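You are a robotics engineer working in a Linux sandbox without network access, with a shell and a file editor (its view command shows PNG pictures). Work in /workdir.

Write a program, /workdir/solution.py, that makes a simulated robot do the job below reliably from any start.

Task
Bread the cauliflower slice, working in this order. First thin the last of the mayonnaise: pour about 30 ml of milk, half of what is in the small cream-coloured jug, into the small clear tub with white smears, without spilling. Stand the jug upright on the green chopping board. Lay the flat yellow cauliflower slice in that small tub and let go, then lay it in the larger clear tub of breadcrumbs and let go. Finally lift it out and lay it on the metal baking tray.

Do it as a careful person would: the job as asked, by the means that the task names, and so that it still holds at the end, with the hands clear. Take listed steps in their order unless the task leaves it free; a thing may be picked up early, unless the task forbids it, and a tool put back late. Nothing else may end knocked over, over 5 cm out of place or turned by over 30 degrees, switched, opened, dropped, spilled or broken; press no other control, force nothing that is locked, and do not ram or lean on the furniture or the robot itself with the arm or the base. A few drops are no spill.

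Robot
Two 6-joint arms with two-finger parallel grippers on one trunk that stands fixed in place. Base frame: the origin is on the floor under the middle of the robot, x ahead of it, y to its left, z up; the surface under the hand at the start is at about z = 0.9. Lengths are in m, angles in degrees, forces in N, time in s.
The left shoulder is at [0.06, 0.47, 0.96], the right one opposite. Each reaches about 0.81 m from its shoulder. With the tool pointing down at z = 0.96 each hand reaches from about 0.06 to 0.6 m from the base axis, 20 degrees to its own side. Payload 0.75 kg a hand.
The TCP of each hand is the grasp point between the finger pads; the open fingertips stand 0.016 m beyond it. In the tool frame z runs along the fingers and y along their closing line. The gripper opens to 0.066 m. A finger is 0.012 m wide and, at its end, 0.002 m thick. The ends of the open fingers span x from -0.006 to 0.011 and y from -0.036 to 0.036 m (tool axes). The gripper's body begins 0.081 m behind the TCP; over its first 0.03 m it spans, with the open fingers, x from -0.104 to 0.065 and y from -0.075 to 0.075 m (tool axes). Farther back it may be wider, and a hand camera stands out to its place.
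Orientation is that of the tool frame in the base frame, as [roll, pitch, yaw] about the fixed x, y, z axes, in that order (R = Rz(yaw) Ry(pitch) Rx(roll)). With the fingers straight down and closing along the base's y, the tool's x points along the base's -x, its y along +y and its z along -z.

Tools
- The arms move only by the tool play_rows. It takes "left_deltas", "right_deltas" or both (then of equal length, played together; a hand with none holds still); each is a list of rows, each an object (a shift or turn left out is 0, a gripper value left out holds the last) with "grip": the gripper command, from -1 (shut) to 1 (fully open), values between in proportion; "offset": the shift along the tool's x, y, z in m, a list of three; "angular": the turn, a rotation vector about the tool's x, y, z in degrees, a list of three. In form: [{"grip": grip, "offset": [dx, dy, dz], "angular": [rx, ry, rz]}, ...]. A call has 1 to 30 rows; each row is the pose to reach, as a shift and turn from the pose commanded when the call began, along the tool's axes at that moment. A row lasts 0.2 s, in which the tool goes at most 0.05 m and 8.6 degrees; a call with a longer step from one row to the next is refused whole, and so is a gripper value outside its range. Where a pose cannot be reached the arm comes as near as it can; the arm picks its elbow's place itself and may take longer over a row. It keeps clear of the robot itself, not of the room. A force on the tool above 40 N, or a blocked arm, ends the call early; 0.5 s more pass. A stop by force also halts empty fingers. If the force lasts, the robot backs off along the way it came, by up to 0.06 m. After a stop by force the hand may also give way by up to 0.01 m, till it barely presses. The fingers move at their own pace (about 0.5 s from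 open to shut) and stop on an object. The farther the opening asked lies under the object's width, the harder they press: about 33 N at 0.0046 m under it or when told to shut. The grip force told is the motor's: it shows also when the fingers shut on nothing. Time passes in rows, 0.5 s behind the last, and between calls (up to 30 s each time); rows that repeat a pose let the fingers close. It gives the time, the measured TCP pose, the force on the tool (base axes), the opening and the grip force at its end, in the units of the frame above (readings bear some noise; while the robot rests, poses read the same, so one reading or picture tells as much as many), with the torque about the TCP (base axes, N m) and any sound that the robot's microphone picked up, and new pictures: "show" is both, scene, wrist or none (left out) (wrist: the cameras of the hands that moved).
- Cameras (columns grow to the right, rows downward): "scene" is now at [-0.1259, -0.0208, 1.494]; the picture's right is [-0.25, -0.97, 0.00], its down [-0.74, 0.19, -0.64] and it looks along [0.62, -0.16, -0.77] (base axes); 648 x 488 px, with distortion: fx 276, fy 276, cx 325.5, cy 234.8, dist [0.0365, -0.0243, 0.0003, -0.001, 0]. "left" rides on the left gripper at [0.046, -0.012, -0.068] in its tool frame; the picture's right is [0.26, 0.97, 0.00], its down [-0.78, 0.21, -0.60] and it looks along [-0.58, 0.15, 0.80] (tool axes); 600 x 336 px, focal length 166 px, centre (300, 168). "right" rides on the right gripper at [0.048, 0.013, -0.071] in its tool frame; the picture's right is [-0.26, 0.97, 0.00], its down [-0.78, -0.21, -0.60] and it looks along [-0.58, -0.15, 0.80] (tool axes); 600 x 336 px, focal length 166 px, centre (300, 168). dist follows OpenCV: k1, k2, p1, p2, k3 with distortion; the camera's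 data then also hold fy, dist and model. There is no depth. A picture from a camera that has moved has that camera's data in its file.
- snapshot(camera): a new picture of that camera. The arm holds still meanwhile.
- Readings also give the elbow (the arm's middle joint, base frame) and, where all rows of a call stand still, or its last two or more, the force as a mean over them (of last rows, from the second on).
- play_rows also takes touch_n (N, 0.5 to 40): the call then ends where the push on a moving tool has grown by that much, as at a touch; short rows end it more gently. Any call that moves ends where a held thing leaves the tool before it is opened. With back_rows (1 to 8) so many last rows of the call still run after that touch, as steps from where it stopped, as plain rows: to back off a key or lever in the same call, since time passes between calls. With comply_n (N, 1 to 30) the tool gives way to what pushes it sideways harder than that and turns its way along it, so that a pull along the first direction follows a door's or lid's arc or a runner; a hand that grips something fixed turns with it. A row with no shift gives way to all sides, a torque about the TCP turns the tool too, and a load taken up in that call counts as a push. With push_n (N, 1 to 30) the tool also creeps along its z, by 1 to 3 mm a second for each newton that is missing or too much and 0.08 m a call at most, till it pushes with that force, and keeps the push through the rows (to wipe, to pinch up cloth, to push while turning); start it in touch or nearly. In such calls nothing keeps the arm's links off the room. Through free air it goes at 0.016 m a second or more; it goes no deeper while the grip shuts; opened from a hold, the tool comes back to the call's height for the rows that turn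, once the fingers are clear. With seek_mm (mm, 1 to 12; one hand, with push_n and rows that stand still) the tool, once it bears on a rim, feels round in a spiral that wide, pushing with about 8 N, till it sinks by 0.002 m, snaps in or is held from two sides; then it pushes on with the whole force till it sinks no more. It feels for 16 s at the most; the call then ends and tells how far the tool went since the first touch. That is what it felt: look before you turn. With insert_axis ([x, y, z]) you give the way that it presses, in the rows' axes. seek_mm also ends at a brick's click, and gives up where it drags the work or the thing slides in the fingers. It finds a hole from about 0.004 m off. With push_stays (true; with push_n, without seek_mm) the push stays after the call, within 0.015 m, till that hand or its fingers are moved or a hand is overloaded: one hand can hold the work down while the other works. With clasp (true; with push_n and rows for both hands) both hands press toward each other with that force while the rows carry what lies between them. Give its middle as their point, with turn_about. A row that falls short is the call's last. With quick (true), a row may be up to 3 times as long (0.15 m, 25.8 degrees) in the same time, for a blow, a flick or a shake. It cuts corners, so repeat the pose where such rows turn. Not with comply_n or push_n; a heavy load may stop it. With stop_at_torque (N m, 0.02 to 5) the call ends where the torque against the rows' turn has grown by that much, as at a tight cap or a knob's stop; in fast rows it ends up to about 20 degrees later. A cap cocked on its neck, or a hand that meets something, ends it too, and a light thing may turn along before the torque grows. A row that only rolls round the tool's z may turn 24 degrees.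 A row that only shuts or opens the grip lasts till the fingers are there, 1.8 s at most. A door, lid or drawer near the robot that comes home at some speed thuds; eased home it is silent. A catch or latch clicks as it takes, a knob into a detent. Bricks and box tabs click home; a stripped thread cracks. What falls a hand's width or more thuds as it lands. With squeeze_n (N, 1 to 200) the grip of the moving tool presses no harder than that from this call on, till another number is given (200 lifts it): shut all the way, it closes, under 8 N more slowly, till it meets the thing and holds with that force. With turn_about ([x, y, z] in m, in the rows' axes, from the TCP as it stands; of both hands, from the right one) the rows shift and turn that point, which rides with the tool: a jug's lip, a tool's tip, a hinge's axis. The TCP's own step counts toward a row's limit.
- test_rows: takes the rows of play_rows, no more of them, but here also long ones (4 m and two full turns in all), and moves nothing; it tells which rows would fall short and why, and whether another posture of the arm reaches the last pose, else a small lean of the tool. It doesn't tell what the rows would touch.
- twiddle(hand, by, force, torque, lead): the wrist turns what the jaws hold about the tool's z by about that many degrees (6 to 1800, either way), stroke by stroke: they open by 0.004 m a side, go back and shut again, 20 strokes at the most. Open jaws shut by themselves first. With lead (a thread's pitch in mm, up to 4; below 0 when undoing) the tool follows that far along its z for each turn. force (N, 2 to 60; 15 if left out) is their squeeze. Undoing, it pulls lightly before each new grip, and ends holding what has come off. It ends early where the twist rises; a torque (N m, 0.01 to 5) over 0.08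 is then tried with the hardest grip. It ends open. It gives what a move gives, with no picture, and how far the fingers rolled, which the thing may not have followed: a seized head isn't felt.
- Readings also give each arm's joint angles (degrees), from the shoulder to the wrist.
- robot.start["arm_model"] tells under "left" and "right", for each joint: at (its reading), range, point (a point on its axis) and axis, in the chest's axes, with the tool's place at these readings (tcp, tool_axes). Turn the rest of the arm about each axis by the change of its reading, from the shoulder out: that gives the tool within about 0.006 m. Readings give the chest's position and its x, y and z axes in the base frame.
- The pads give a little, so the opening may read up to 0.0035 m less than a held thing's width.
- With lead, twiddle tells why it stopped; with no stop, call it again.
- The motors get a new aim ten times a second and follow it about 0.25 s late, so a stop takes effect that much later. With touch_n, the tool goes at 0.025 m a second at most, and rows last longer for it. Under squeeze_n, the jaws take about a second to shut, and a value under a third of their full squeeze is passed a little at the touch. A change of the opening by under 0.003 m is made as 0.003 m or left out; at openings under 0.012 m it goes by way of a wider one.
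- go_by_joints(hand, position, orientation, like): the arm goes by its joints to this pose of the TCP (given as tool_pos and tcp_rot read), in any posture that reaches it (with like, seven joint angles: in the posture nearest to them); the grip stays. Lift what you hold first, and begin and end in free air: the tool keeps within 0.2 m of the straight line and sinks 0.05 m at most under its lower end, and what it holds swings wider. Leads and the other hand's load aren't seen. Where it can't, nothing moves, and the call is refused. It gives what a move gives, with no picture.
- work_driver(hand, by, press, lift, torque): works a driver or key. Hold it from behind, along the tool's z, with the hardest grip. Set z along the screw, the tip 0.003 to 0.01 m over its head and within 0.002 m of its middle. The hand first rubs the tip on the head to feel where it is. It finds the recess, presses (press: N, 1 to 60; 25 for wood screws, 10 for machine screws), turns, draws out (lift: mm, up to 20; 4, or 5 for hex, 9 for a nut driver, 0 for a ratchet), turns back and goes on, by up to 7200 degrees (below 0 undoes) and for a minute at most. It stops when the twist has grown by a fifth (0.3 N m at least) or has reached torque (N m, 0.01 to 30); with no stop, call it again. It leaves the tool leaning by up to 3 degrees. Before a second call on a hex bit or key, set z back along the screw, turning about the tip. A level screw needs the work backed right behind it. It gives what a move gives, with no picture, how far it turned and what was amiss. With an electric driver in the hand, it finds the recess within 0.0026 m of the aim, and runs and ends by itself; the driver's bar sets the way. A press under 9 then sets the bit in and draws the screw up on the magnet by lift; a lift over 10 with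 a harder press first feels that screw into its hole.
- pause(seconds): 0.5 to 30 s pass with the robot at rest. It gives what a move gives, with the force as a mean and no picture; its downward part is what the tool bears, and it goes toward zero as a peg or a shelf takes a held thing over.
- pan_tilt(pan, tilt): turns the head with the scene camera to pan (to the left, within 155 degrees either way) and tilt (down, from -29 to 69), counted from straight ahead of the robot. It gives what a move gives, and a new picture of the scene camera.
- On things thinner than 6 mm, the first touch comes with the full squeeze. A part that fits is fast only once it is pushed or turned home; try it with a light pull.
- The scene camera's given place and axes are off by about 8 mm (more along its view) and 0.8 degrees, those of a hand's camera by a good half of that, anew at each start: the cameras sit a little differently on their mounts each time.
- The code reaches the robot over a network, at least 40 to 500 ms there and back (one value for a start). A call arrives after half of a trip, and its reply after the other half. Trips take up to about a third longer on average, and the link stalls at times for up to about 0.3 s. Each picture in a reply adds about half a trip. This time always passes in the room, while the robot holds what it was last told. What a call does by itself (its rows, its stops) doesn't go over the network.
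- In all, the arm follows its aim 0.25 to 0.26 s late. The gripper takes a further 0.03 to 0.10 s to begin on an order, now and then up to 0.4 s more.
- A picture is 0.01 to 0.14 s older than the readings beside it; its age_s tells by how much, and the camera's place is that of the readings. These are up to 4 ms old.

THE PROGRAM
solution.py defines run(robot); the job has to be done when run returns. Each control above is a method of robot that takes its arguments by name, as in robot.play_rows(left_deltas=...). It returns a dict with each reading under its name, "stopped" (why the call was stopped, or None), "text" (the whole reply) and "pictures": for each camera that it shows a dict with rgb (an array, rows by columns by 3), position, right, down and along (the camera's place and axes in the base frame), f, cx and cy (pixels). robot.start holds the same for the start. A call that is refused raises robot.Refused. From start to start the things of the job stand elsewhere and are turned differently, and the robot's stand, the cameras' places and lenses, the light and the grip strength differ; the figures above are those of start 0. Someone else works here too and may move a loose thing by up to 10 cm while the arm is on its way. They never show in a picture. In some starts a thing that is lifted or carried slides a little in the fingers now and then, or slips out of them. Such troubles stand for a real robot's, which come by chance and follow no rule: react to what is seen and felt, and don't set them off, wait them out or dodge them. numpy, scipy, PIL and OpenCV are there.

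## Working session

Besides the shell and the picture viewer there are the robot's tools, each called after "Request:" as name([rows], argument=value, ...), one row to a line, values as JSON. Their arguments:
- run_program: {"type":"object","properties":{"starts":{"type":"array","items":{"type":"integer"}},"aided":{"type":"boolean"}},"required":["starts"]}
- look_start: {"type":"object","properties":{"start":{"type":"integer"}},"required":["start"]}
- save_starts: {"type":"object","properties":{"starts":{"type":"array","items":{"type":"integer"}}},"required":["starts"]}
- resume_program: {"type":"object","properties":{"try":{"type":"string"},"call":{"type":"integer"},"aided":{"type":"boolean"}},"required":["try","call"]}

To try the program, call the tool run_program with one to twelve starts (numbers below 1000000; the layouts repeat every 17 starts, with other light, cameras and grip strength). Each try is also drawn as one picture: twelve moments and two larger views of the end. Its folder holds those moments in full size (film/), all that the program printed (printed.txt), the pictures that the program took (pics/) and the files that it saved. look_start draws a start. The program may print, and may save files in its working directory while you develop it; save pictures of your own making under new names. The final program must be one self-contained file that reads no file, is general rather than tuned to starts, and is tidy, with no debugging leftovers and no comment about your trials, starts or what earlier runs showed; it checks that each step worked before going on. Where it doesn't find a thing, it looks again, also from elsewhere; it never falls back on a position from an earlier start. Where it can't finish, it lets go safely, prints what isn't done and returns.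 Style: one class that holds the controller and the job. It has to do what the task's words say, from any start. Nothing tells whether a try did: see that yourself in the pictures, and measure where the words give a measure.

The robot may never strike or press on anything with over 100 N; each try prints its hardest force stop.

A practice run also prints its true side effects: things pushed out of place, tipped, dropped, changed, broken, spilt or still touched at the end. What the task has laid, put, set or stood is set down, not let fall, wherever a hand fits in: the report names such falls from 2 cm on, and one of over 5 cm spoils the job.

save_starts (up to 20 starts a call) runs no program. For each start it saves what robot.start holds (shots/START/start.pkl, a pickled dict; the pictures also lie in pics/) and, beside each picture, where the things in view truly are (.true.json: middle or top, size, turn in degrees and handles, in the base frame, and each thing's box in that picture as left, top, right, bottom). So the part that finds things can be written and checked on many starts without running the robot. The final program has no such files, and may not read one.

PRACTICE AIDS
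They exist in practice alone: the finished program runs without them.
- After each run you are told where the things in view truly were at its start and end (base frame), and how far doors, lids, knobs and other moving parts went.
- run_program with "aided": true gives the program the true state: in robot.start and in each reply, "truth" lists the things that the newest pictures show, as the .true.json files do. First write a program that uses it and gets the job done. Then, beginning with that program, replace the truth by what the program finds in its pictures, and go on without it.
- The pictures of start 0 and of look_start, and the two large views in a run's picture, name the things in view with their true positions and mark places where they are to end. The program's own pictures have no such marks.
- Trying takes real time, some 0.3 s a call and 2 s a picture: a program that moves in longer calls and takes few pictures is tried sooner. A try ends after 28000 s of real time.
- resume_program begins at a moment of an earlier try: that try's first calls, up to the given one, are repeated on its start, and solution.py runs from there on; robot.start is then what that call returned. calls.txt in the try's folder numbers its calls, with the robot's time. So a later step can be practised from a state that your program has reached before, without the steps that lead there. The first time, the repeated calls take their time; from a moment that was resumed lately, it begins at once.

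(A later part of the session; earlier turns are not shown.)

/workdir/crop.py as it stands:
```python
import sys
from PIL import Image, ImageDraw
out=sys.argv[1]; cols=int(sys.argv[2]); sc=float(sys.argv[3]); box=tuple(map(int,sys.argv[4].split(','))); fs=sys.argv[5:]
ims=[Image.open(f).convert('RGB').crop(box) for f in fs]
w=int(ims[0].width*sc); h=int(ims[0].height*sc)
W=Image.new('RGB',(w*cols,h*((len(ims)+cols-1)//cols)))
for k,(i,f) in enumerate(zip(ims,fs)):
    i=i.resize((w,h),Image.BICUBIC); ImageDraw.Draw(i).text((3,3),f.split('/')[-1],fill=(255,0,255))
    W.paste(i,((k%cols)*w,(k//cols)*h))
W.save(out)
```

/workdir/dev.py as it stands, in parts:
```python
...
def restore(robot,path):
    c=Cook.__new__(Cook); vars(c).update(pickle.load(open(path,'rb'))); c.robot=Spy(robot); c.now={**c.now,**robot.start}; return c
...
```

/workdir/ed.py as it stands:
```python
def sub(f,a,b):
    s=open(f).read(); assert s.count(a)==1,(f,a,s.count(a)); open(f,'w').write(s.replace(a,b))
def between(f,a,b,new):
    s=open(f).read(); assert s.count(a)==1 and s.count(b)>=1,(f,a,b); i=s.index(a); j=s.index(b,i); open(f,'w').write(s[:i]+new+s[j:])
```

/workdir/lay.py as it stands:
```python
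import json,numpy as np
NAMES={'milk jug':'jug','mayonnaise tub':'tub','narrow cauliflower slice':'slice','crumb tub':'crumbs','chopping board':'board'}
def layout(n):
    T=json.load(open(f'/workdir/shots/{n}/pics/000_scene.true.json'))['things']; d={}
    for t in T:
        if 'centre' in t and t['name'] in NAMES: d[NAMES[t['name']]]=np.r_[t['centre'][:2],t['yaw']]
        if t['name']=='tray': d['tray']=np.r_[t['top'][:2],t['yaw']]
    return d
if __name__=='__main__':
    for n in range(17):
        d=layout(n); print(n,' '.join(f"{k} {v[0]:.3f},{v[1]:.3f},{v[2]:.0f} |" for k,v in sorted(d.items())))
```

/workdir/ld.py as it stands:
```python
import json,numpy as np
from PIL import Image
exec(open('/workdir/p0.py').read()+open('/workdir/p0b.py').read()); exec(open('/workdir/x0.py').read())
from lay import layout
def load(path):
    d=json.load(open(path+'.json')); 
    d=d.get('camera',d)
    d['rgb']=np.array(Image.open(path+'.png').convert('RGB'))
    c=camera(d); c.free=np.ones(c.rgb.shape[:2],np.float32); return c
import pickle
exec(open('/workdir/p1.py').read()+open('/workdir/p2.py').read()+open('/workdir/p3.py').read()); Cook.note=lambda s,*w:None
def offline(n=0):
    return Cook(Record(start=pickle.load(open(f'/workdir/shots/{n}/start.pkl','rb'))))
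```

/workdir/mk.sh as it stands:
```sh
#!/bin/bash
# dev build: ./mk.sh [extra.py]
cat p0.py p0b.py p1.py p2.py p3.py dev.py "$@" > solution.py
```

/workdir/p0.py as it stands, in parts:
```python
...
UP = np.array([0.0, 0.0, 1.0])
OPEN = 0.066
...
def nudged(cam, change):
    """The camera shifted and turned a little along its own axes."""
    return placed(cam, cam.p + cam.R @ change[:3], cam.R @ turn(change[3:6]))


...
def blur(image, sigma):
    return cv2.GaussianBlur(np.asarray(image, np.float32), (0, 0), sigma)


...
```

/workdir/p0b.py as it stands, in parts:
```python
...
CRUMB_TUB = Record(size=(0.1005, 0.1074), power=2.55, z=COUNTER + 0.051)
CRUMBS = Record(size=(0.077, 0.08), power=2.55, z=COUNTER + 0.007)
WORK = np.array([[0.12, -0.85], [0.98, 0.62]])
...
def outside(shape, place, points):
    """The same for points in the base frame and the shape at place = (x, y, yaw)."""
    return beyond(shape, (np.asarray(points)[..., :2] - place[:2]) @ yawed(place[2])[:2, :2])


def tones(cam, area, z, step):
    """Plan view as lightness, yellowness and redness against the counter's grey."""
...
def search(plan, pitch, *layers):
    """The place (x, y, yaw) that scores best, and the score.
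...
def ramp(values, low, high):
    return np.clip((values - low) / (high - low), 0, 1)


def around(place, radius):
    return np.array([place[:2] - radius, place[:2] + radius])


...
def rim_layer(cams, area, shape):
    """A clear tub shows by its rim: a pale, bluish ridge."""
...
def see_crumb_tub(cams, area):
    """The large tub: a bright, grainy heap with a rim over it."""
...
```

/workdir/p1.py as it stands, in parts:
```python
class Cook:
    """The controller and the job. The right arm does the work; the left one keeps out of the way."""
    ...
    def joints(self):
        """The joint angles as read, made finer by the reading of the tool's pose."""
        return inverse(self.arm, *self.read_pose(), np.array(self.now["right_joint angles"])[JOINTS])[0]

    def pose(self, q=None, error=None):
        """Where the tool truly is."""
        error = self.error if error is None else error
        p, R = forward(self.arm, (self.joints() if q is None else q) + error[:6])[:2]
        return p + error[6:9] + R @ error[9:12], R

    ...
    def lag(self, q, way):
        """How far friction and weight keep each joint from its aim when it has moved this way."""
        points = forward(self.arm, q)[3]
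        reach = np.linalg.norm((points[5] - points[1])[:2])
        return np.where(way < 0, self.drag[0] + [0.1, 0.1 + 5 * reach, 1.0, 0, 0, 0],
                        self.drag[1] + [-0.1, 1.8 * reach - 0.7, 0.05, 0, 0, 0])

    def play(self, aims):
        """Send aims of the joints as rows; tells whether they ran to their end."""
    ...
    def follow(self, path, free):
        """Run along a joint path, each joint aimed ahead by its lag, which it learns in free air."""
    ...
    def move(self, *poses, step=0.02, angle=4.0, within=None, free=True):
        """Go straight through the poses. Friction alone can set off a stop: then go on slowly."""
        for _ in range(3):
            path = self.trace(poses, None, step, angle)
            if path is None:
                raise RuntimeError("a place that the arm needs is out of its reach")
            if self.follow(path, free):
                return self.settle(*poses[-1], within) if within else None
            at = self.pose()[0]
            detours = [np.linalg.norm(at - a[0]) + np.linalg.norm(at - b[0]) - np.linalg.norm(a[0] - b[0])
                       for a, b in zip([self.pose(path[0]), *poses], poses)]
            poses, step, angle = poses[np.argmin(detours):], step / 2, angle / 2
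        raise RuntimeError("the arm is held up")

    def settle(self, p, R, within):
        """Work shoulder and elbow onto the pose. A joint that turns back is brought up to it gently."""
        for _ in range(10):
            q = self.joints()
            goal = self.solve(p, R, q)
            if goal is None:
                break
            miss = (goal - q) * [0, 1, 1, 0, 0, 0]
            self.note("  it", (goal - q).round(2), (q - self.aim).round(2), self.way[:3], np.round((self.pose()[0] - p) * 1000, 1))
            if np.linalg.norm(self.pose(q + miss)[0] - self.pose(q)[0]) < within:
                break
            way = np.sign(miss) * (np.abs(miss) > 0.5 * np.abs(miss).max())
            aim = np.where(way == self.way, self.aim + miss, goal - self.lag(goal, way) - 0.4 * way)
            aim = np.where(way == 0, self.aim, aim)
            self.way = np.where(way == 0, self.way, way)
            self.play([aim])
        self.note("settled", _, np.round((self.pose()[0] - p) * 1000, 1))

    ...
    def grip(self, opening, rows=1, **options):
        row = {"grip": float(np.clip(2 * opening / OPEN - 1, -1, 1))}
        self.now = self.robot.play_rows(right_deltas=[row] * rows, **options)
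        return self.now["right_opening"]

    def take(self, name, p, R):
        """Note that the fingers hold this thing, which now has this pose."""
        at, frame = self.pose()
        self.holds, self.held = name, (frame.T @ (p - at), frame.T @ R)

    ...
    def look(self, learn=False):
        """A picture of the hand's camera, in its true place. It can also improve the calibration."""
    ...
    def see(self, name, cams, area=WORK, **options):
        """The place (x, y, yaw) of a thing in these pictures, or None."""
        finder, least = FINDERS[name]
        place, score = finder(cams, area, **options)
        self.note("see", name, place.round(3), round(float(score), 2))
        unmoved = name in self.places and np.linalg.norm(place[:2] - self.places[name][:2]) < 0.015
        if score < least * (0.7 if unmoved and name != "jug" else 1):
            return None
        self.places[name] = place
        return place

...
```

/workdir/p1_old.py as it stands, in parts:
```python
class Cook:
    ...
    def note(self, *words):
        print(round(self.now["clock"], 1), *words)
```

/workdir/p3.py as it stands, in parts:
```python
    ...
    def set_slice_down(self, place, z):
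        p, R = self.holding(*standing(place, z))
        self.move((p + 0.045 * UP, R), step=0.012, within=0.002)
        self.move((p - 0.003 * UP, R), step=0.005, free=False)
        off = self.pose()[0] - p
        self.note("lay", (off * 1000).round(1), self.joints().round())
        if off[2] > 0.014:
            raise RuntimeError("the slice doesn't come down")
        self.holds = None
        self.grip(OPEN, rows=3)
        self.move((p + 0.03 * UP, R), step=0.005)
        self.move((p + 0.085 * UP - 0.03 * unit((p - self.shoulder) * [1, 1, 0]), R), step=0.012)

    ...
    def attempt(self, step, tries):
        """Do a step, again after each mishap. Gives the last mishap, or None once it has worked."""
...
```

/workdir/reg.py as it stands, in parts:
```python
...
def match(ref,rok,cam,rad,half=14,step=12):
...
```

View /workdir/v/a.png

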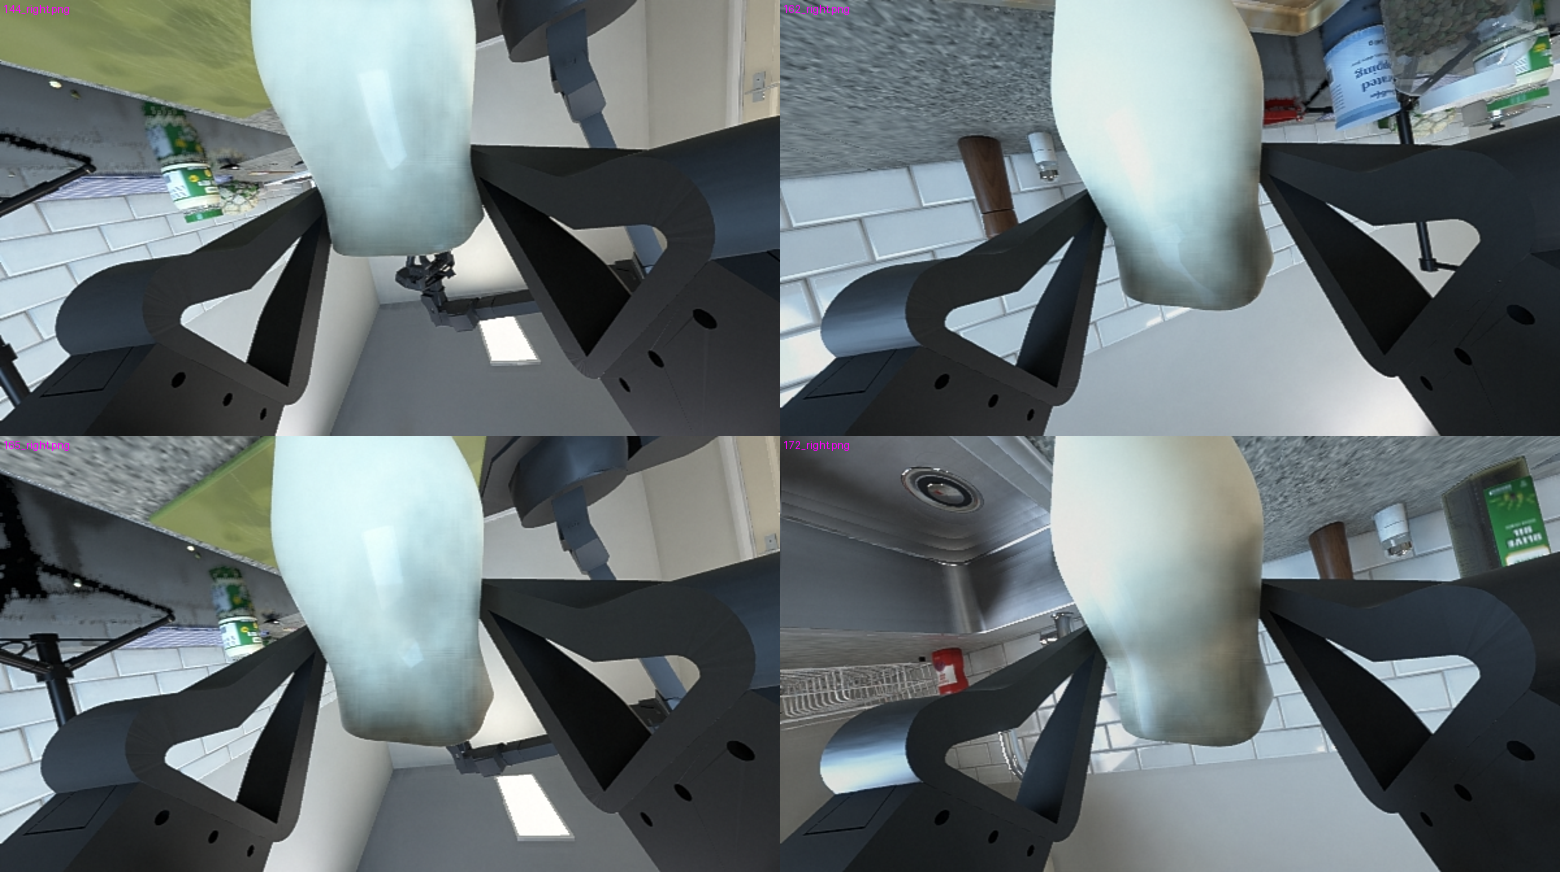

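```bash
cd /workdir && cat > x17.py <<'EOF'

def run(robot):
    c=restore(robot,'/workdir/runs/039_start64/state2.pkl')
    print('down',c.pose()[0].round(4),c.joints().round(2),c.now['right_ft_force'],c.now['right_opening'])
    c.holds=None
    for k in range(2):
        c.grip(OPEN,rows=3)
        print('open',c.pose()[0].round(4),c.joints().round(2),c.now['right_ft_force'],c.now['right_opening'])
    c.look()
EOF
./mk.sh x17.py; for s in 60 61 62 63 65 66 67 68 69 70 71; do grep -A3 "jug down" runs/039_start$s/log.txt | grep -E "jug down|TRUE milk" | cut -c1-100 | tr '\n' ' '; grep -B1 "jug down" runs/039_start$s/log.txt | head -1 | cut -c20-; done
```

```text
196.0 jug down [-1.   0.6  3.2] [  58.   45.   52. -152.  -25.  144.]       TRUE milk jug [0.416, 0.168, 0.957] 65.0 0 [0.907, 1.007]  [0.416, 0.17, 0.957] 66.0 2 [0.905, 1.009]
154.1 jug down [-1.1  0.9 -0.4] [  61.   45.   53. -145.  -24.  142.]  [0.398, 0.196, 0.957] 56.0 0 [0.907, 1.007]
155.1 jug down [-1.4  0.  -3.5] [  67.   47.   54. -130.  -20.  127.]  [0.317, 0.235, 0.957] 65.0 0 [0.907, 1.007]
176.7 jug down [-1.5  0.1  3. ] [  68.   42.   58. -140.  -19.  133.]       TRUE milk jug [0.296, 0.221, 0.957] 63.0 0 [0.907, 1.007]  [0.296, 0.222, 0.957] 63.0 1 [0.906, 1.008]
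150.4 jug down [-2.3  1.2  0.3] [  58.   46.   51. -139.  -25.  139.]       TRUE milk jug [0.409, 0.197, 0.957] 55.0 0 [0.907, 1.007]  [0.409, 0.197, 0.957] 55.0 1 [0.907, 1.008]
193.3 jug down [-0.7  0.6  2.1] [  68.   48.   49. -140.  -22.  136.]       TRUE milk jug [0.287, 0.25, 0.957] 62.0 0 [0.907, 1.007]  [0.286, 0.251, 0.957] 65.0 0 [0.907, 1.007]
198.0 jug down [-1.2  0.5  0.6] [  58.   45.   54. -139.  -23.  138.]       TRUE milk jug [0.4, 0.191, 0.957] 55.0 0 [0.907, 1.007]  [0.4, 0.191, 0.957] 55.0 1 [0.906, 1.008]
150.9 jug down [-1.4  0.7  3.5] [  62.   45.   54. -137.  -23.  134.]       TRUE milk jug [0.347, 0.213, 0.957] 59.0 0 [0.907, 1.007]  [0.347, 0.215, 0.957] 59.0 1 [0.906, 1.009]
190.2 jug down [-1.3 -0.1 -0.3] [  59.   44.   55. -142.  -21.  138.]  [0.401, 0.184, 0.957] 55.0 0 [0.907, 1.007]
164.7 jug down [-0.9  0.8  3.2] [  60.   43.   57. -139.  -21.  134.]  [0.397, 0.191, 0.957] 65.0 0 [0.907, 1.008]
155.0 jug down [-0.7  0.4 -1.5] [  71.   46.   54. -138.  -21.  136.]  [0.259, 0.25, 0.957] 66.0 0 [0.907, 1.007]
```

Request:
resume_program(try="039_start64", call=139, aided=true)

```text
start 64: the program ran to its end; ended at 226 s after 3 calls; force stops 0; side effects: milk jug is still touched; picture: runs/040_start64/film.png
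truly, at the start (base frame, m): milk jug middle [0.518, -0.04, 0.95], turned 0.0 degrees; mayonnaise tub middle [0.405, -0.182, 0.92], turned -4.0 degrees; chopping board top [0.358, 0.309, 0.907], turned -176.0 degrees; narrow cauliflower slice middle [0.39, -0.009, 0.908], turned -106.0 degrees; mayo tub top [0.405, -0.182, 0.904], turned -4.0 degrees; crumb tub top [0.342, -0.428, 0.904], turned 54.0 degrees; tray top [0.67, -0.25, 0.904], turned -90.0 degrees; chopping board middle [0.358, 0.309, 0.903], turned -176.0 degrees; crumb tub middle [0.342, -0.428, 0.926], turned 54.0 degrees
truly, at the end (base frame, m): milk jug middle [0.282, 0.26, 0.957], turned 66.0 degrees; mayonnaise tub middle [0.405, -0.182, 0.92], turned -4.0 degrees; chopping board top [0.358, 0.309, 0.907], turned -176.0 degrees; narrow cauliflower slice middle [0.39, -0.009, 0.908], turned -106.0 degrees; mayo tub top [0.405, -0.182, 0.904], turned -4.0 degrees; tray top [0.67, -0.25, 0.904], turned -90.0 degrees; chopping board middle [0.358, 0.309, 0.903], turned -176.0 degrees
truly, parts that move: kitchen scale tare button slides from 0 (shut) to 2 (open) mm: -0 at the start, -0 to -0 on the way, -0 at the end; top right drawer unit drawer slides from 0 (shut) to 475 (open) mm: 0 at the start, 0 to 0 on the way, 0 at the end; second right drawer unit drawer slides from 0 (shut) to 475 (open) mm: 0 at the start, 0 to 0 on the way, 0 at the end
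down [0.2726 0.2445 0.9929] [  70.06   50.89   43.29 -148.45  -27.64  145.28] [0.4, -2.7, 19.1] 0.0592
open [0.2726 0.2448 0.9767] [  70.09   52.02   43.51 -148.52  -27.5   144.94] [3.1, 5.7, 13.6] 0.0661
open [0.2726 0.2449 0.9766] [  70.09   52.06   43.46 -148.54  -27.51  144.96] [2.6, 4.0, 13.7] 0.0661
```

```bash
cd /workdir && P=runs/039_start71/pics; ls $P | grep png | awk -F_ '$1>135 && $1<175' | tr '\n' ' '; python crop.py v/a.png 3 2.2 300,130,580,330 $(ls $P/*_scene.png | awk -F/ '{split($NF,a,"_"); if (a[1]>138 && a[1]<175) print}' | head -5) $P/003_scene.png
```

```text
136_right.png 138_scene.png 140_right.png 142_right.png 148_scene.png 149_scene.png 152_scene.png 153_right.png 155_scene.png 156_right.png 158_scene.png 159_right.png 161_scene.png 162_right.png 163_scene.png 166_scene.png 167_right.png 169_scene.png 170_right.png 172_scene.png 173_right.png 
```

View /workdir/v/a.png

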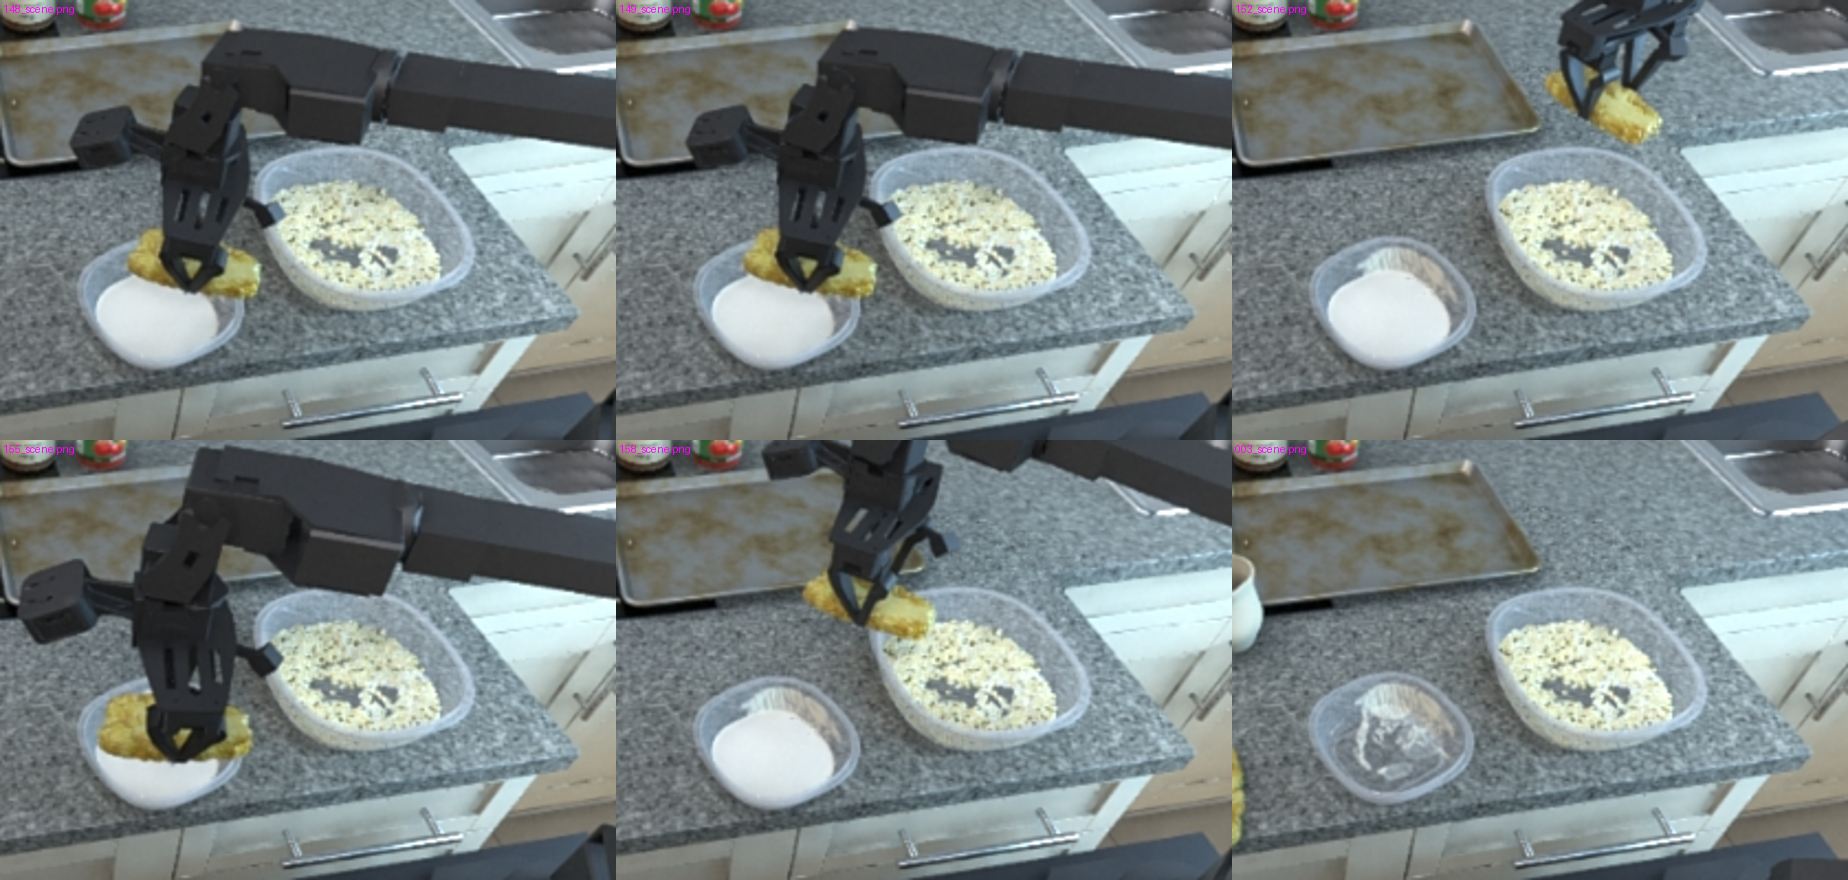

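```bash
cd /workdir && cat > t32.py <<'EOF'
from ld import *
import glob,re,os
np.set_printoptions(suppress=True,linewidth=200,precision=3)
def state(run,k):
    c=Cook.__new__(Cook); vars(c).update(pickle.load(open(f'{run}/state{k}.pkl','rb'))); return c
def scenes(run,c):
    out=[]
    for f in sorted(glob.glob(run+'/pics/*_scene.png'))[1:]:
        out.append(f[:-4])
    return out
def scam(f,c):
    cam=nudged(load(f),c.scene_error); cam.grey=c.map.grey; return cam
RUNS=[r for r in sorted(glob.glob('runs/0*_start*')) if r[5:8] in ('019','021','029','039') and os.path.exists(r+'/state2.pkl')]
def truth0(run):
    d={}
    for l in open(run+'/log.txt'):
        m=re.match(r'\s+TRUE (.*?) \[(.*?)\] (\S+)',l)
        if m and m.group(1) not in d: d[m.group(1)]=np.r_[eval(m.group(2))[:2],float(m.group(3))]
    return d
if __name__=='__main__':
    for run in RUNS:
        c=state(run,2); T=truth0(run); fs=scenes(run,c)
        cam=scam(fs[-1],c); plan=tones(cam,WORK,CRUMBS.z,0.003)
        y=blur(plan.yellow,2)
        ins=lambda p,r: np.linalg.norm(plan.grid[...,:2]-p[:2],axis=-1)<r
        h=ins(T['crumb tub'],0.07); m=ins(T['mayonnaise tub'],0.04); cab=ins(np.array([0.4,T['baking tray'][1]-0.42 if 'baking tray' in T else -0.75]),0.06)&plan.seen
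        print(run[5:],'crumb y',np.percentile(y[h],[15,50,85]),'L',np.percentile(plan.light[h],[15,50,85]),'milk y',np.median(y[m]).round(3),'cab',np.percentile(y[cab],[50,90]) if cab.any() else '')
EOF
python t32.py
```

```text
019_start40 crumb y [-0.009  0.052  0.087] L [1.332 1.551 1.684] milk y -0.042 cab [-0.109 -0.026]
019_start42 crumb y [0.042 0.084 0.128] L [1.313 1.559 1.741] milk y -0.005 cab [-0.125 -0.013]
019_start47 crumb y [0.015 0.069 0.124] L [1.442 1.597 1.726] milk y -0.02 cab [-0.089 -0.066]
019_start49 crumb y [-0.004  0.059  0.111] L [1.299 1.533 1.649] milk y -0.039 cab [-0.135 -0.079]
019_start54 crumb y [0.018 0.071 0.111] L [1.442 1.632 1.75 ] milk y -0.03 cab [-0.095 -0.059]
021_start39 crumb y [-0.009  0.048  0.094] L [1.345 1.569 1.738] milk y -0.037 cab [-0.201 -0.05 ]
021_start41 crumb y [0.026 0.077 0.114] L [1.307 1.523 1.666] milk y -0.015 cab [-0.179 -0.01 ]
021_start43 crumb y [-0.007  0.074  0.119] L [1.349 1.592 1.755] milk y -0.017 cab [-0.081 -0.01 ]
021_start44 crumb y [0.015 0.105 0.133] L [1.269 1.444 1.554] milk y -0.027 cab [-0.05  -0.035]
021_start45 crumb y [0.02  0.071 0.114] L [1.394 1.619 1.774] milk y -0.041 cab [-0.061 -0.032]
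021_start46 crumb y [-0.011  0.061  0.107] L [1.361 1.549 1.746] milk y -0.03 cab [-0.089 -0.024]
021_start48 crumb y [0.025 0.076 0.112] L [1.419 1.617 1.736] milk y -0.01 cab [-0.103 -0.065]
021_start51 crumb y [0.011 0.057 0.094] L [1.367 1.636 1.739] milk y -0.032 cab [-0.087 -0.043]
021_start52 crumb y [-0.003  0.066  0.109] L [1.434 1.657 1.781] milk y -0.029 cab [-0.079 -0.031]
021_start53 crumb y [0.017 0.066 0.107] L [1.381 1.592 1.763] milk y -0.02 cab [-0.076 -0.044]
021_start59 crumb y [-0.014  0.026  0.066] L [1.27  1.441 1.585] milk y -0.013 cab [-0.211 -0.059]
029_start41 crumb y [0.019 0.071 0.11 ] L [1.316 1.506 1.681] milk y -0.015 cab [-0.173 -0.009]
029_start43 crumb y [-0.009  0.085  0.122] L [1.351 1.602 1.737] milk y -0.018 cab [-0.081 -0.015]
029_start48 crumb y [0.029 0.078 0.12 ] L [1.433 1.621 1.748] milk y -0.01 cab [-0.101 -0.065]
029_start52 crumb y [0.014 0.071 0.107] L [1.475 1.67  1.795] milk y -0.029 cab [-0.079 -0.028]
029_start59 crumb y [-0.012  0.028  0.07 ] L [1.243 1.432 1.547] milk y -0.012 cab [-0.226 -0.055]
039_start60 crumb y [0.006 0.087 0.124] L [1.345 1.608 1.746] milk y -0.021 cab [-0.075 -0.01 ]
039_start61 crumb y [0.022 0.099 0.137] L [1.397 1.627 1.759] milk y -0.034 cab [-0.07  -0.046]
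039_start62 crumb y [0.007 0.045 0.103] L [1.374 1.583 1.704] milk y -0.08 cab [-0.145 -0.093]
039_start63 crumb y [0.011 0.086 0.125] L [1.27  1.46  1.642] milk y -0.006 cab [-0.035 -0.013]
039_start64 crumb y [0.018 0.074 0.124] L [1.345 1.562 1.674] milk y 0.064 cab [-0.079 -0.051]
039_start65 crumb y [0.056 0.11  0.138] L [1.401 1.611 1.723] milk y 0.008 cab [-0.012  0.012]
039_start66 crumb y [0.007 0.083 0.124] L [1.387 1.598 1.73 ] milk y -0.025 cab [-0.082 -0.04 ]
039_start67 crumb y [0.007 0.054 0.097] L [1.319 1.543 1.709] milk y -0.031 cab [-0.076 -0.039]
039_start68 crumb y [0.01  0.068 0.106] L [1.353 1.606 1.717] milk y -0.022 cab [-0.089 -0.039]
039_start69 crumb y [-0.008  0.056  0.092] L [1.349 1.62  1.756] milk y -0.04 cab [-0.114 -0.04 ]
039_start70 crumb y [0.017 0.07  0.109] L [1.366 1.589 1.762] milk y -0.025 cab [-0.085 -0.052]
039_start71 crumb y [0.058 0.11  0.295] L [1.107 1.749 2.016] milk y 0.012 cab [-0.024  0.003]
```

```bash
cd /workdir && nproc && python - <<'EOF'
from ed import *
between('p0b.py','def see_crumb_tub','def see_jug','''def see_crumb_tub(cams, area):
    """The large tub: a bright, grainy, yellowish heap with a rim over it."""
    plan = tones(cams[0], area, CRUMBS.z, 0.003)
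    bright = grey_closing(plan.light, 5)
    grainy = ramp(bright, 1.2, 1.45) * ramp(maximum_filter(bright - plan.light, 7), 0.04, 0.12) * plan.seen
    grainy *= ramp(grey_closing(plan.yellow, 5), -0.02, 0.05)
    fits = []
    for _ in range(3):
        heap, score = search(plan, 30, (grainy, CRUMBS, [(-0.05, 0, 1), (0.005, 0.025, -1)]))
        grainy = grainy * (outside(CRUMBS, heap, plan.grid) > 0)
        close, layer = rim_layer(cams, around(heap, 0.15), CRUMB_TUB)
        place, rim = search(close, 12, layer)
        fits.append((place, rim + max(score, 0) / 2 * (np.linalg.norm(place[:2] - heap[:2]) < 0.03)))
        if fits[-1][1] > 0.75:
            break
    return max(fits, key=lambda fit: fit[1])


''')
EOF
cat > t33.py <<'EOF'
from t32 import *
from multiprocessing import Pool
cv2.setNumThreads(1)
def job(run):
    c=state(run,2); T=truth0(run); fs=scenes(run,c); out=[]
    for f in [fs[0]]+fs[-8:]:
        cam=scam(f,c); place,score=see_crumb_tub([cam],WORK); d=np.linalg.norm(place[:2]-T['crumb tub'][:2])
        out.append('%.2f'%score+('' if d<0.02 else '!(%s %.0f)'%(f[-9:-6],d*1000)))
    return run[5:]+' '+' '.join(out)
with Pool(4) as p:
    for l in p.imap(job,RUNS): print(l,flush=True)
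EOF
export OMP_NUM_THREADS=1; time python t33.py
```

```text
2
019_start40 1.15 1.10 1.10 0.84 0.91 0.91 0.84 1.17 1.17
019_start42 1.09 1.00 1.00 0.87 0.95 0.95 0.88 1.04 1.07
019_start47 1.18 1.19 1.19 0.83 0.89 0.88 0.78 1.19 1.18
019_start49 0.94 0.92 0.92 0.74 0.73 0.73 0.79 0.94 0.96
019_start54 1.19 1.04 0.90 0.90 0.90 1.01 0.87 1.19 1.18
021_start39 1.16 1.14 1.13 0.85 0.96 0.97 0.82 1.03 1.11
021_start41 1.21 1.13 1.13 0.94 0.95 0.96 0.89 1.21 1.24
021_start43 1.15 1.15 1.16 0.89 0.96 0.94 0.80 1.12 1.15
021_start44 1.18 1.10 1.10 0.82 0.86 0.86 0.83 1.19 1.20
021_start45 1.20 1.22 1.23 0.88 0.97 0.97 0.89 1.23 1.23
021_start46 1.06 1.04 1.04 0.82 0.88 0.87 0.81 0.89 0.93
021_start48 1.12 1.14 1.15 0.85 0.87 0.88 0.80 1.14 1.14
021_start51 1.01 1.01 1.02 0.88 0.89 0.90 0.86 1.05 1.05
021_start52 0.99 0.96 0.97 0.76 0.79 0.81 0.79 0.98 0.99
021_start53 1.15 1.13 1.12 0.86 0.96 0.97 0.83 1.13 1.16
021_start59 0.94 0.88 0.81 0.75 0.78 0.78 0.79 0.71 0.85
029_start41 1.20 1.12 1.13 0.91 0.95 0.96 0.86 1.18 1.20
029_start43 1.18 1.20 1.19 0.93 0.98 0.99 0.88 1.19 1.20
029_start48 1.16 1.17 1.16 0.84 0.87 0.90 0.82 1.17 1.17
029_start52 0.98 0.96 0.74 0.79 0.82 0.91 0.78 1.00 1.01
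029_start59 0.95 0.77 0.77 0.76 0.77 0.77 0.78 0.77 0.84
039_start60 1.19 1.20 1.21 0.92 1.00 1.00 0.86 1.22 1.24
039_start61 1.16 1.16 0.88 0.94 0.95 1.08 0.94 1.19 1.19
039_start62 1.17 1.18 1.19 0.88 0.91 0.92 0.89 1.21 1.21
039_start63 1.14 1.10 1.11 0.87 0.88 0.89 0.84 0.93 0.99
039_start64 1.21 1.22 1.21 0.23!(228 422) 1.20 1.20 1.21 1.21 1.21
039_start65 1.15 1.17 1.18 0.87 0.89 0.89 0.84 1.19 1.20
039_start66 1.04 1.04 1.04 0.80 0.92 0.93 0.83 1.13 1.13
039_start67 1.09 1.05 1.06 0.88 0.93 0.92 0.87 0.92 1.02
039_start68 1.10 1.08 1.09 0.91 0.90 0.91 0.87 1.11 1.12
039_start69 1.03 1.02 1.02 0.79 0.82 0.82 0.83 1.03 1.04
039_start70 1.18 1.18 1.18 0.88 1.00 1.01 0.87 1.16 1.21
039_start71 1.12 1.02 0.62 0.79 0.89 0.87 1.02 0.60 0.79
real	1m27.588s
user	2m47.562s
sys	0m4.160s
```

```bash
cd /workdir && grep -vE "calib|see small" runs/039_start61/log.txt | cut -c1-170 | awk '/STEP 5/{f=1} f' | head -42; cat > t34.py <<'EOF'
import glob,re,sys,numpy as np,collections
S=collections.defaultdict(list)
for f in sorted(sum([glob.glob(f'runs/{r}_*/log.txt') for r in sys.argv[1:]],[])):
    step=0
    for l in open(f):
        if 'STEP' in l: step=int(l.split()[-1])
        m=re.match(r'\S+ (see [a-z ]+?|held slice|held|jug|pool) (\[.*\] )?(\S+ )?([\d.-]+)$',l.strip())
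        if m and m.group(1)!='jug down': S[(m.group(1),step)].append((float(m.group(4)),f.split('/')[1][9:]))
for k in sorted(S):
    v=sorted(S[k]); print(k,len(v),'med',v[len(v)//2][0],'low',v[:5])
EOF
python t34.py 029 039
```

```text
263.2 ==== STEP 5
   calls 156
266.1 see slice [  0.328  -0.489 150.892] 0.75
268.6 see slice [  0.323  -0.487 151.129] 0.74
274.1   it [ 0.15 -0.28  0.34 -1.91 -0.27  0.82] [-0.25 -0.81 -0.37  1.91  0.27 -0.82] [1. 1. 1.] [-0.   4.2 -0.6]
274.1 settled 0 [-0.   4.2 -0.6]
274.1 see slice [  0.321  -0.486 152.297] 0.68
274.1 above [1.4 0.2] 1.2
      TRUE narrow cauliflower slice [0.339, -0.489, 0.913] -28.0 3 [0.903, 0.922]
276.5 STOP stopped in row 6 (right hand): the force on the tool passed its limit at 40 N (the readings are from after the stop); the commanded pose is now the measured on
      TRUE narrow cauliflower slice [0.33, -0.504, 0.934] -28.0 73 [0.902, 0.966]
279.4 pinch [ 2.2 -1.7  4.7] [  6. -22. 141. -18.  42.  46.]
      TRUE narrow cauliflower slice [0.343, -0.488, 0.914] -22.0 5 [0.904, 0.925]
      TRUE crumb tub [0.328, -0.49, 0.926] 115.0 0 [0.9, 0.952]
282.3 grip 0.057 4.8
      TRUE narrow cauliflower slice [0.342, -0.486, 0.913] -22.0 1 [0.904, 0.922]
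285.9 STOP stopped in row 7 (right hand): the held thing left the tool; the commanded pose is now the measured one [-2.4, -0.3, -3.2] 0.0253 [  5. -24. 138. -15.  49.  44
285.9 MISHAP the slice is not in the fingers
292.5 see slice [  0.337  -0.487 157.445] 0.72
294.7 see slice [  0.333  -0.487 158.509] 0.75
296.7   it [ 0.22 -0.49  0.11 -0.32 -0.08  0.6 ] [-0.12 -0.44 -0.41  0.32  0.08 -0.61] [-1.  1.  1.] [ 0.1 -0.3 -1.9]
296.7 settled 0 [ 0.1 -0.3 -1.9]
296.7 see slice [  0.335  -0.488 159.067] 0.69
296.7 above [-2.1  0.5] 0.6
298.9 pinch [-0.8  0.1 -0.1] [  3. -20. 141. -13.  40.  34.]
      TRUE narrow cauliflower slice [0.342, -0.485, 0.912] -24.0 0 [0.904, 0.921]
301.7 grip 0.0573 5.1
      TRUE narrow cauliflower slice [0.345, -0.484, 0.942] -23.0 1 [0.933, 0.951]
      TRUE narrow cauliflower slice [0.316, -0.484, 0.999] -24.0 1 [0.99, 1.008]
305.6 see tray [ 0.66  -0.309 90.253] 0.79
      TRUE narrow cauliflower slice [0.614, -0.402, 0.988] 4.0 0 [0.98, 0.997]
310.1 held slice [-0.5 -0.6] 0.8 0.67
310.1 see tray [ 0.66  -0.312 89.199] 0.75
      TRUE narrow cauliflower slice [0.632, -0.401, 0.957] 4.0 0 [0.949, 0.966]
314.0   it [-0.28 -0.28  0.6   0.26 -0.63  0.16] [ 0.38  0.03  0.06 -0.26  0.63 -0.16] [-1.  1. -1.] [0.1 2.  0.4]
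314.9   it [-0.19 -0.42  0.58  0.19 -0.26 -0.1 ] [ 0.29  0.17 -0.54 -0.19  0.26  0.1 ] [-1.  1.  1.] [ 1.3  1.5 -0.8]
      TRUE narrow cauliflower slice [0.632, -0.402, 0.954] 4.0 1 [0.946, 0.963]
315.8   it [-0.16 -0.54  0.52  0.25 -0.59 -0.1 ] [ 0.26  2.51 -1.06 -0.25  0.59  0.1 ] [-1. -1.  1.] [ 0.1  0.8 -2.7]
316.6   it [-0.19 -0.34  0.05  0.37 -0.43 -0.2 ] [ 0.29  2.85 -1.12 -0.37  0.43  0.2 ] [-1. -1.  1.] [-1.3  0.6 -3.5]
317.4   it [-0.14  0.15 -0.18  0.25 -0.47 -0.08] [ 0.24  2.7  -0.88 -0.25  0.47  0.09] [-1. -1.  1.] [-2.3  0.3 -0.2]
317.4 settled 4 [-2.3  0.3 -0.2]
      TRUE narrow cauliflower slice [0.632, -0.405, 0.913] 4.0 0 [0.904, 0.921]
('held', 1) 36 med 0.79 low [(0.67, '41'), (0.68, '62'), (0.7, '59'), (0.71, '43'), (0.73, '52')]
('held', 2) 17 med 0.78 low [(0.7, '41'), (0.72, '48'), (0.74, '60'), (0.74, '71'), (0.75, '52')]
('held slice', 3) 16 med 0.7 low [(0.58, '60'), (0.61, '62'), (0.65, '43'), (0.66, '69'), (0.66, '71')]
('held slice', 4) 30 med 0.66 low [(0.63, '67'), (0.64, '71'), (0.64, '71'), (0.65, '71'), (0.65, '71')]
('held slice', 5) 15 med 0.66 low [(0.57, '59'), (0.58, '62'), (0.62, '67'), (0.63, '48'), (0.63, '69')]
('jug', 1) 54 med 0.81 low [(0.71, '41'), (0.74, '43'), (0.74, '59'), (0.74, '60'), (0.74, '68')]
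('pool', 1) 12 med 1.97 low [(1.81, '64'), (1.82, '62'), (1.86, '65'), (1.91, '61'), (1.91, '63')]
('see board', 2) 55 med 0.79 low [(0.54, '61'), (0.56, '63'), (0.57, '41'), (0.57, '48'), (0.57, '60')]
('see crumb tub', 4) 177 med 0.55 low [(0.15, '71'), (0.15, '71'), (0.15, '71'), (0.15, '71'), (0.16, '71')]
('see jug', 1) 36 med 0.85 low [(0.81, '71'), (0.82, '48'), (0.82, '52'), (0.82, '70'), (0.83, '43')]
('see jug', 2) 51 med 0.54 low [(0.3, '64'), (0.32, '64'), (0.33, '64'), (0.35, '64'), (0.36, '64')]
('see slice', 2) 17 med 0.8 low [(0.75, '69'), (0.77, '41'), (0.77, '52'), (0.77, '64'), (0.78, '63')]
('see slice', 3) 67 med 0.83 low [(0.75, '69'), (0.77, '41'), (0.77, '52'), (0.77, '63'), (0.77, '67')]
('see slice', 4) 66 med 0.8 low [(0.71, '69'), (0.74, '43'), (0.74, '60'), (0.75, '43'), (0.75, '59')]
('see slice', 5) 66 med 0.74 low [(0.54, '69'), (0.58, '69'), (0.6, '70'), (0.61, '43'), (0.61, '48')]
('see small tub', 1) 434 med 0.56 low [(0.35, '48'), (0.35, '64'), (0.36, '48'), (0.36, '66'), (0.37, '64')]
('see small tub', 3) 48 med 0.73 low [(0.44, '59'), (0.5, '43'), (0.54, '60'), (0.55, '43'), (0.55, '66')]
('see tray', 0) 17 med 0.77 low [(0.71, '71'), (0.73, '59'), (0.73, '66'), (0.75, '60'), (0.75, '64')]
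('see tray', 5) 45 med 0.73 low [(0.69, '68'), (0.7, '52'), (0.71, '43'), (0.71, '59'), (0.71, '66')]
```

```bash
cd /workdir && cat > t35.py <<'EOF'
import glob,re,sys,numpy as np
np.set_printoptions(suppress=True,linewidth=200,precision=1)
arr=lambda s: np.array([float(x) for x in s.split()])
rows=[]
for f in sorted(sum([glob.glob(f'runs/{r}_*/log.txt') for r in sys.argv[1:]],[])):
    L=open(f).read().split('\n'); step=0
    for i,l in enumerate(L):
        if 'STEP' in l: step=int(l.split()[-1])
        if re.match(r'\S+ settled',l): st=arr(re.search(r'\[(.*)\]',l).group(1))
        if re.match(r'\S+   it',l): it=arr(re.search(r'\[(.*?)\]',l).group(1))
        if re.match(r'\S+ see slice',l): pl=arr(re.search(r'\[(.*?)\]',l).group(1))
        if re.match(r'\S+ above',l): ab=arr(re.search(r'\[(.*?)\]',l).group(1))
        if re.match(r'\S+ pinch',l):
            off=arr(re.search(r'\[(.*?)\]',l).group(1)); n=np.array([-np.sin(np.radians(pl[2])),np.cos(np.radians(pl[2]))])
            rows.append((step,st[:2]@n,off[:2]@n,ab[1],off[2],np.abs(it[3:5]).max(),int(f.split('/')[1][9:])))
R=np.array(rows)
for s in (3,4,5):
    r=R[R[:,0]==s]; print(s,len(r),'above lat',np.sort(np.abs(r[:,1]))[-5:],'pinch lat',np.sort(np.abs(r[:,2]))[-5:],'look lat',np.sort(np.abs(r[:,3]))[-4:],'z',np.sort(r[:,4])[[0,1,-3,-2,-1]],'wrist',np.sort(r[:,5])[-4:])
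EOF
python t35.py 029 039; P=runs/039_start61/pics; awk '$2>266 && $2<287' runs/039_start61/calls.txt | tr '\n' ';'; ls $P | grep png | awk -F_ '$1>175 && $1<200' | tr '\n' ' '
```

```text
3 17 above lat [1.1 1.1 1.1 1.2 1.9] pinch lat [1.1 1.4 1.5 1.6 2.1] look lat [1.6 1.9 2.  3.2] z [-1.5 -0.8  1.6  1.9  4.9] wrist [0.3 0.3 0.3 0.5]
4 17 above lat [1.  1.5 1.5 1.9 2.4] pinch lat [0.7 0.8 0.8 1.  1.5] look lat [1.  1.1 1.4 1.4] z [-1.1 -0.4  1.4  1.6  2.8] wrist [0.2 0.3 0.4 0.5]
5 17 above lat [1.1 1.2 1.6 2.5 3.7] pinch lat [1.  1.1 1.5 1.6 1.9] look lat [1.  1.  1.  1.3] z [-0.8 -0.5  1.1  1.8  4.7] wrist [0.6 0.7 0.9 1.9]
157 266.1 s play_rows;158 266.1 s snapshot;159 268.6 s play_rows;160 268.6 s snapshot;161 274.1 s play_rows;162 274.2 s snapshot;163 276.5 s play_rows;164 277.3 s go_by_joints;165 279.4 s play_rows;166 282.3 s play_rows;167 285.9 s play_rows;176_right.png 178_right.png 189_scene.png 191_right.png 193_right.png 198_scene.png 
```

```bash
cd /workdir && python - <<'EOF'
from ed import *
sub('p1.py','''        """Go straight through the poses. Friction alone can set off a stop: then go on slowly."""''','''        """Go straight through the poses. In free air, friction alone can set off a stop: then go on slowly."""''')
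sub('p1.py','''            if self.follow(path, free):
''','''            if self.follow(path, free) or not free:
''')
sub('p1.py','''< within:
                break
''','''< within:
                if np.abs(goal - q)[3:5].max() < 0.8:
                    break
                miss *= 0
''')
sub('p1.py','''        """Work shoulder and elbow onto the pose. A joint that turns back is brought up to it gently."""''','''        """Work shoulder and elbow onto the pose, and give the wrist the time to get there by itself."""''')
sub('p1.py','''    def take(self, name, p, R):''','''    def release(self, *openings):
        """Open step by step, first aiming the arm so that it neither presses nor lifts: else it would sink."""
        self.holds = None
        for opening in openings:
            q, self.way = self.joints(), np.zeros(6)
            self.play([q - 0.6 * self.lag(q, -np.ones(6)) - 0.4 * self.lag(q, np.ones(6))])
            self.note("eased", self.pose()[0][2].round(4), self.now["right_ft_force"])
            self.grip(opening, rows=2)
            self.note("opened", self.pose()[0][2].round(4), self.now["right_opening"])

    def take(self, name, p, R):''')
sub('p1.py','least * (0.7 if unmoved','least * (0.5 if unmoved')
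sub('p2.py','''        self.holds = None
        p = self.pose()[0]
        self.grip(OPEN, rows=3)
        self.move((p - 0.02 * R[:, 2], R), (p - 0.085 * R[:, 2], R), step=0.006)''','''        self.release(OPEN - 0.0035, OPEN)
        p = p + 0.006 * UP
        self.move((p - 0.006 * R[:, 2], R), (p - 0.085 * R[:, 2], R), step=0.006)''')
sub('p3.py','''        self.holds = None
        self.grip(OPEN, rows=3)
        self.move((p + 0.03 * UP, R), step=0.005)''','''        self.release(OPEN)
        self.move((p + 0.03 * UP, R), step=0.005)''')
EOF
cat > x18.py <<'EOF'

def run(robot):
    c=restore(robot,'/workdir/runs/039_start64/state2.pkl')
    print(c.attempt(c.stand_jug,2))
EOF
./mk.sh x18.py; awk '$2>197 && $2<200' runs/039_start64/calls.txt
```

```text
125 198.1 s play_rows
126 198.2 s snapshot
127 198.4 s snapshot
128 198.6 s snapshot
```

Request:
resume_program(try="039_start64", call=128, aided=true)

```text
start 64: the program ran to its end; ended at 226 s after 16 calls; force stops 0; side effects: none; picture: runs/041_start64/film.png
truly, at the start (base frame, m): milk jug middle [0.518, -0.04, 0.95], turned 0.0 degrees; mayonnaise tub middle [0.405, -0.182, 0.92], turned -4.0 degrees; chopping board top [0.358, 0.309, 0.907], turned -176.0 degrees; narrow cauliflower slice middle [0.39, -0.009, 0.908], turned -106.0 degrees; mayo tub top [0.405, -0.182, 0.904], turned -4.0 degrees; crumb tub top [0.342, -0.428, 0.904], turned 54.0 degrees; tray top [0.67, -0.25, 0.904], turned -90.0 degrees; chopping board middle [0.358, 0.309, 0.903], turned -176.0 degrees; crumb tub middle [0.342, -0.428, 0.926], turned 54.0 degrees
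truly, at the end (base frame, m): milk jug middle [0.281, 0.262, 0.957], turned 66.0 degrees; mayonnaise tub middle [0.405, -0.182, 0.92], turned -4.0 degrees; chopping board top [0.358, 0.309, 0.907], turned -176.0 degrees; narrow cauliflower slice middle [0.39, -0.009, 0.908], turned -106.0 degrees; mayo tub top [0.405, -0.182, 0.904], turned -4.0 degrees; crumb tub top [0.342, -0.428, 0.904], turned 54.0 degrees; tray top [0.67, -0.25, 0.904], turned -90.0 degrees; lid middle [0.87, -0.24, 1.054], turned -80.0 degrees; baking tray middle [0.67, -0.25, 0.909], turned -90.0 degrees; jar of pasta sauce middle [0.87, -0.24, 0.979], turned -80.0 degrees; breadcrumb canister lid middle [0.9, -0.13, 1.019], turned -100.0 degrees; breadcrumb canister middle [0.9, -0.13, 0.96], turned -100.0 degrees; olive oil bottle middle [1.05, -0.27, 1.044], turned -90.0 degrees; herb jar lid middle [0.73, 0.05, 1.028], turned -90.0 degrees; lid middle [1.05, -0.27, 1.181], turned -90.0 degrees; herb jar middle [0.73, 0.05, 0.967], turned -90.0 degrees
truly, parts that move: kitchen scale tare button slides from 0 (shut) to 2 (open) mm: -0 at the start, -0 to -0 on the way, -0 at the end; top right drawer unit drawer slides from 0 (shut) to 475 (open) mm: 0 at the start, 0 to 0 on the way, 0 at the end; second right drawer unit drawer slides from 0 (shut) to 475 (open) mm: 0 at the start, 0 to 0 on the way, 0 at the end
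None
```

```bash
cd /workdir && cut -c1-170 runs/041_start64/log.txt | tail -28
```

```text
      TRUE milk jug [0.449, -0.17, 1.026] 78.0 1 [0.975, 1.077]
      TRUE mayonnaise tub [0.405, -0.182, 0.92] -4.0 0 [0.9, 0.94]
      TRUE narrow cauliflower slice [0.39, -0.009, 0.908] -106.0 0 [0.9, 0.916]
      TRUE baking tray [0.67, -0.25, 0.909] -90.0 0 [0.9, 0.918]
      TRUE crumb tub [0.342, -0.428, 0.926] 54.0 0 [0.9, 0.952]
      TRUE chopping board [0.358, 0.309, 0.903] -176.0 0 [0.9, 0.907]
198.6 see board [0.359 0.312 3.239] 0.93
198.6 see slice [ 0.389 -0.005 73.591] 0.77
198.6 stand [ 0.273  0.247 66.244] 0.057
      TRUE milk jug [0.275, 0.23, 1.014] 66.0 0 [0.963, 1.064]
208.1 held [ 0.2 -0.1  0. ] [-0.1 -0.3  0.2] 0.83
208.1 see board [0.358 0.313 3.5  ] 0.67
      TRUE milk jug [0.284, 0.26, 0.975] 66.0 1 [0.925, 1.026]
210.8   it [ 0.21 -0.01 -0.18 -0.3   0.28  0.53] [-0.31  0.56  1.57  0.31 -0.27 -0.54] [ 1.  1. -1.] [ 1.6 -1.2 -2.1]
210.8 settled 0 [ 1.6 -1.2 -2.1]
      TRUE milk jug [0.282, 0.262, 0.957] 66.0 0 [0.907, 1.007]
212.7 jug down [-0.1  1.1 -0.3] [  70.   51.   43. -149.  -28.  146.]
213.7 eased 0.9933 [6.2, 16.4, -2.8]
215.5 opened 0.9933 0.0621
216.4 eased 0.9936 [7.2, 15.9, -3.8]
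217.8 opened 0.9939 0.066
225.0 see board [0.359 0.312 3.408] 0.82
225.0 see jug [ 0.284  0.253 66.598] 0.79
```

```bash
cd /workdir && python - <<'EOF'
from ed import *
sub('p2.py','''        self.release(OPEN - 0.0035, OPEN)
''','''        if self.pose()[0][2] - p[2] > 0.012:
            raise RuntimeError("the jug doesn't come down")
        self.release(OPEN - 0.003, OPEN)
''')
EOF
./mk.sh && python -c "import solution"
```

```text
(no output)
```

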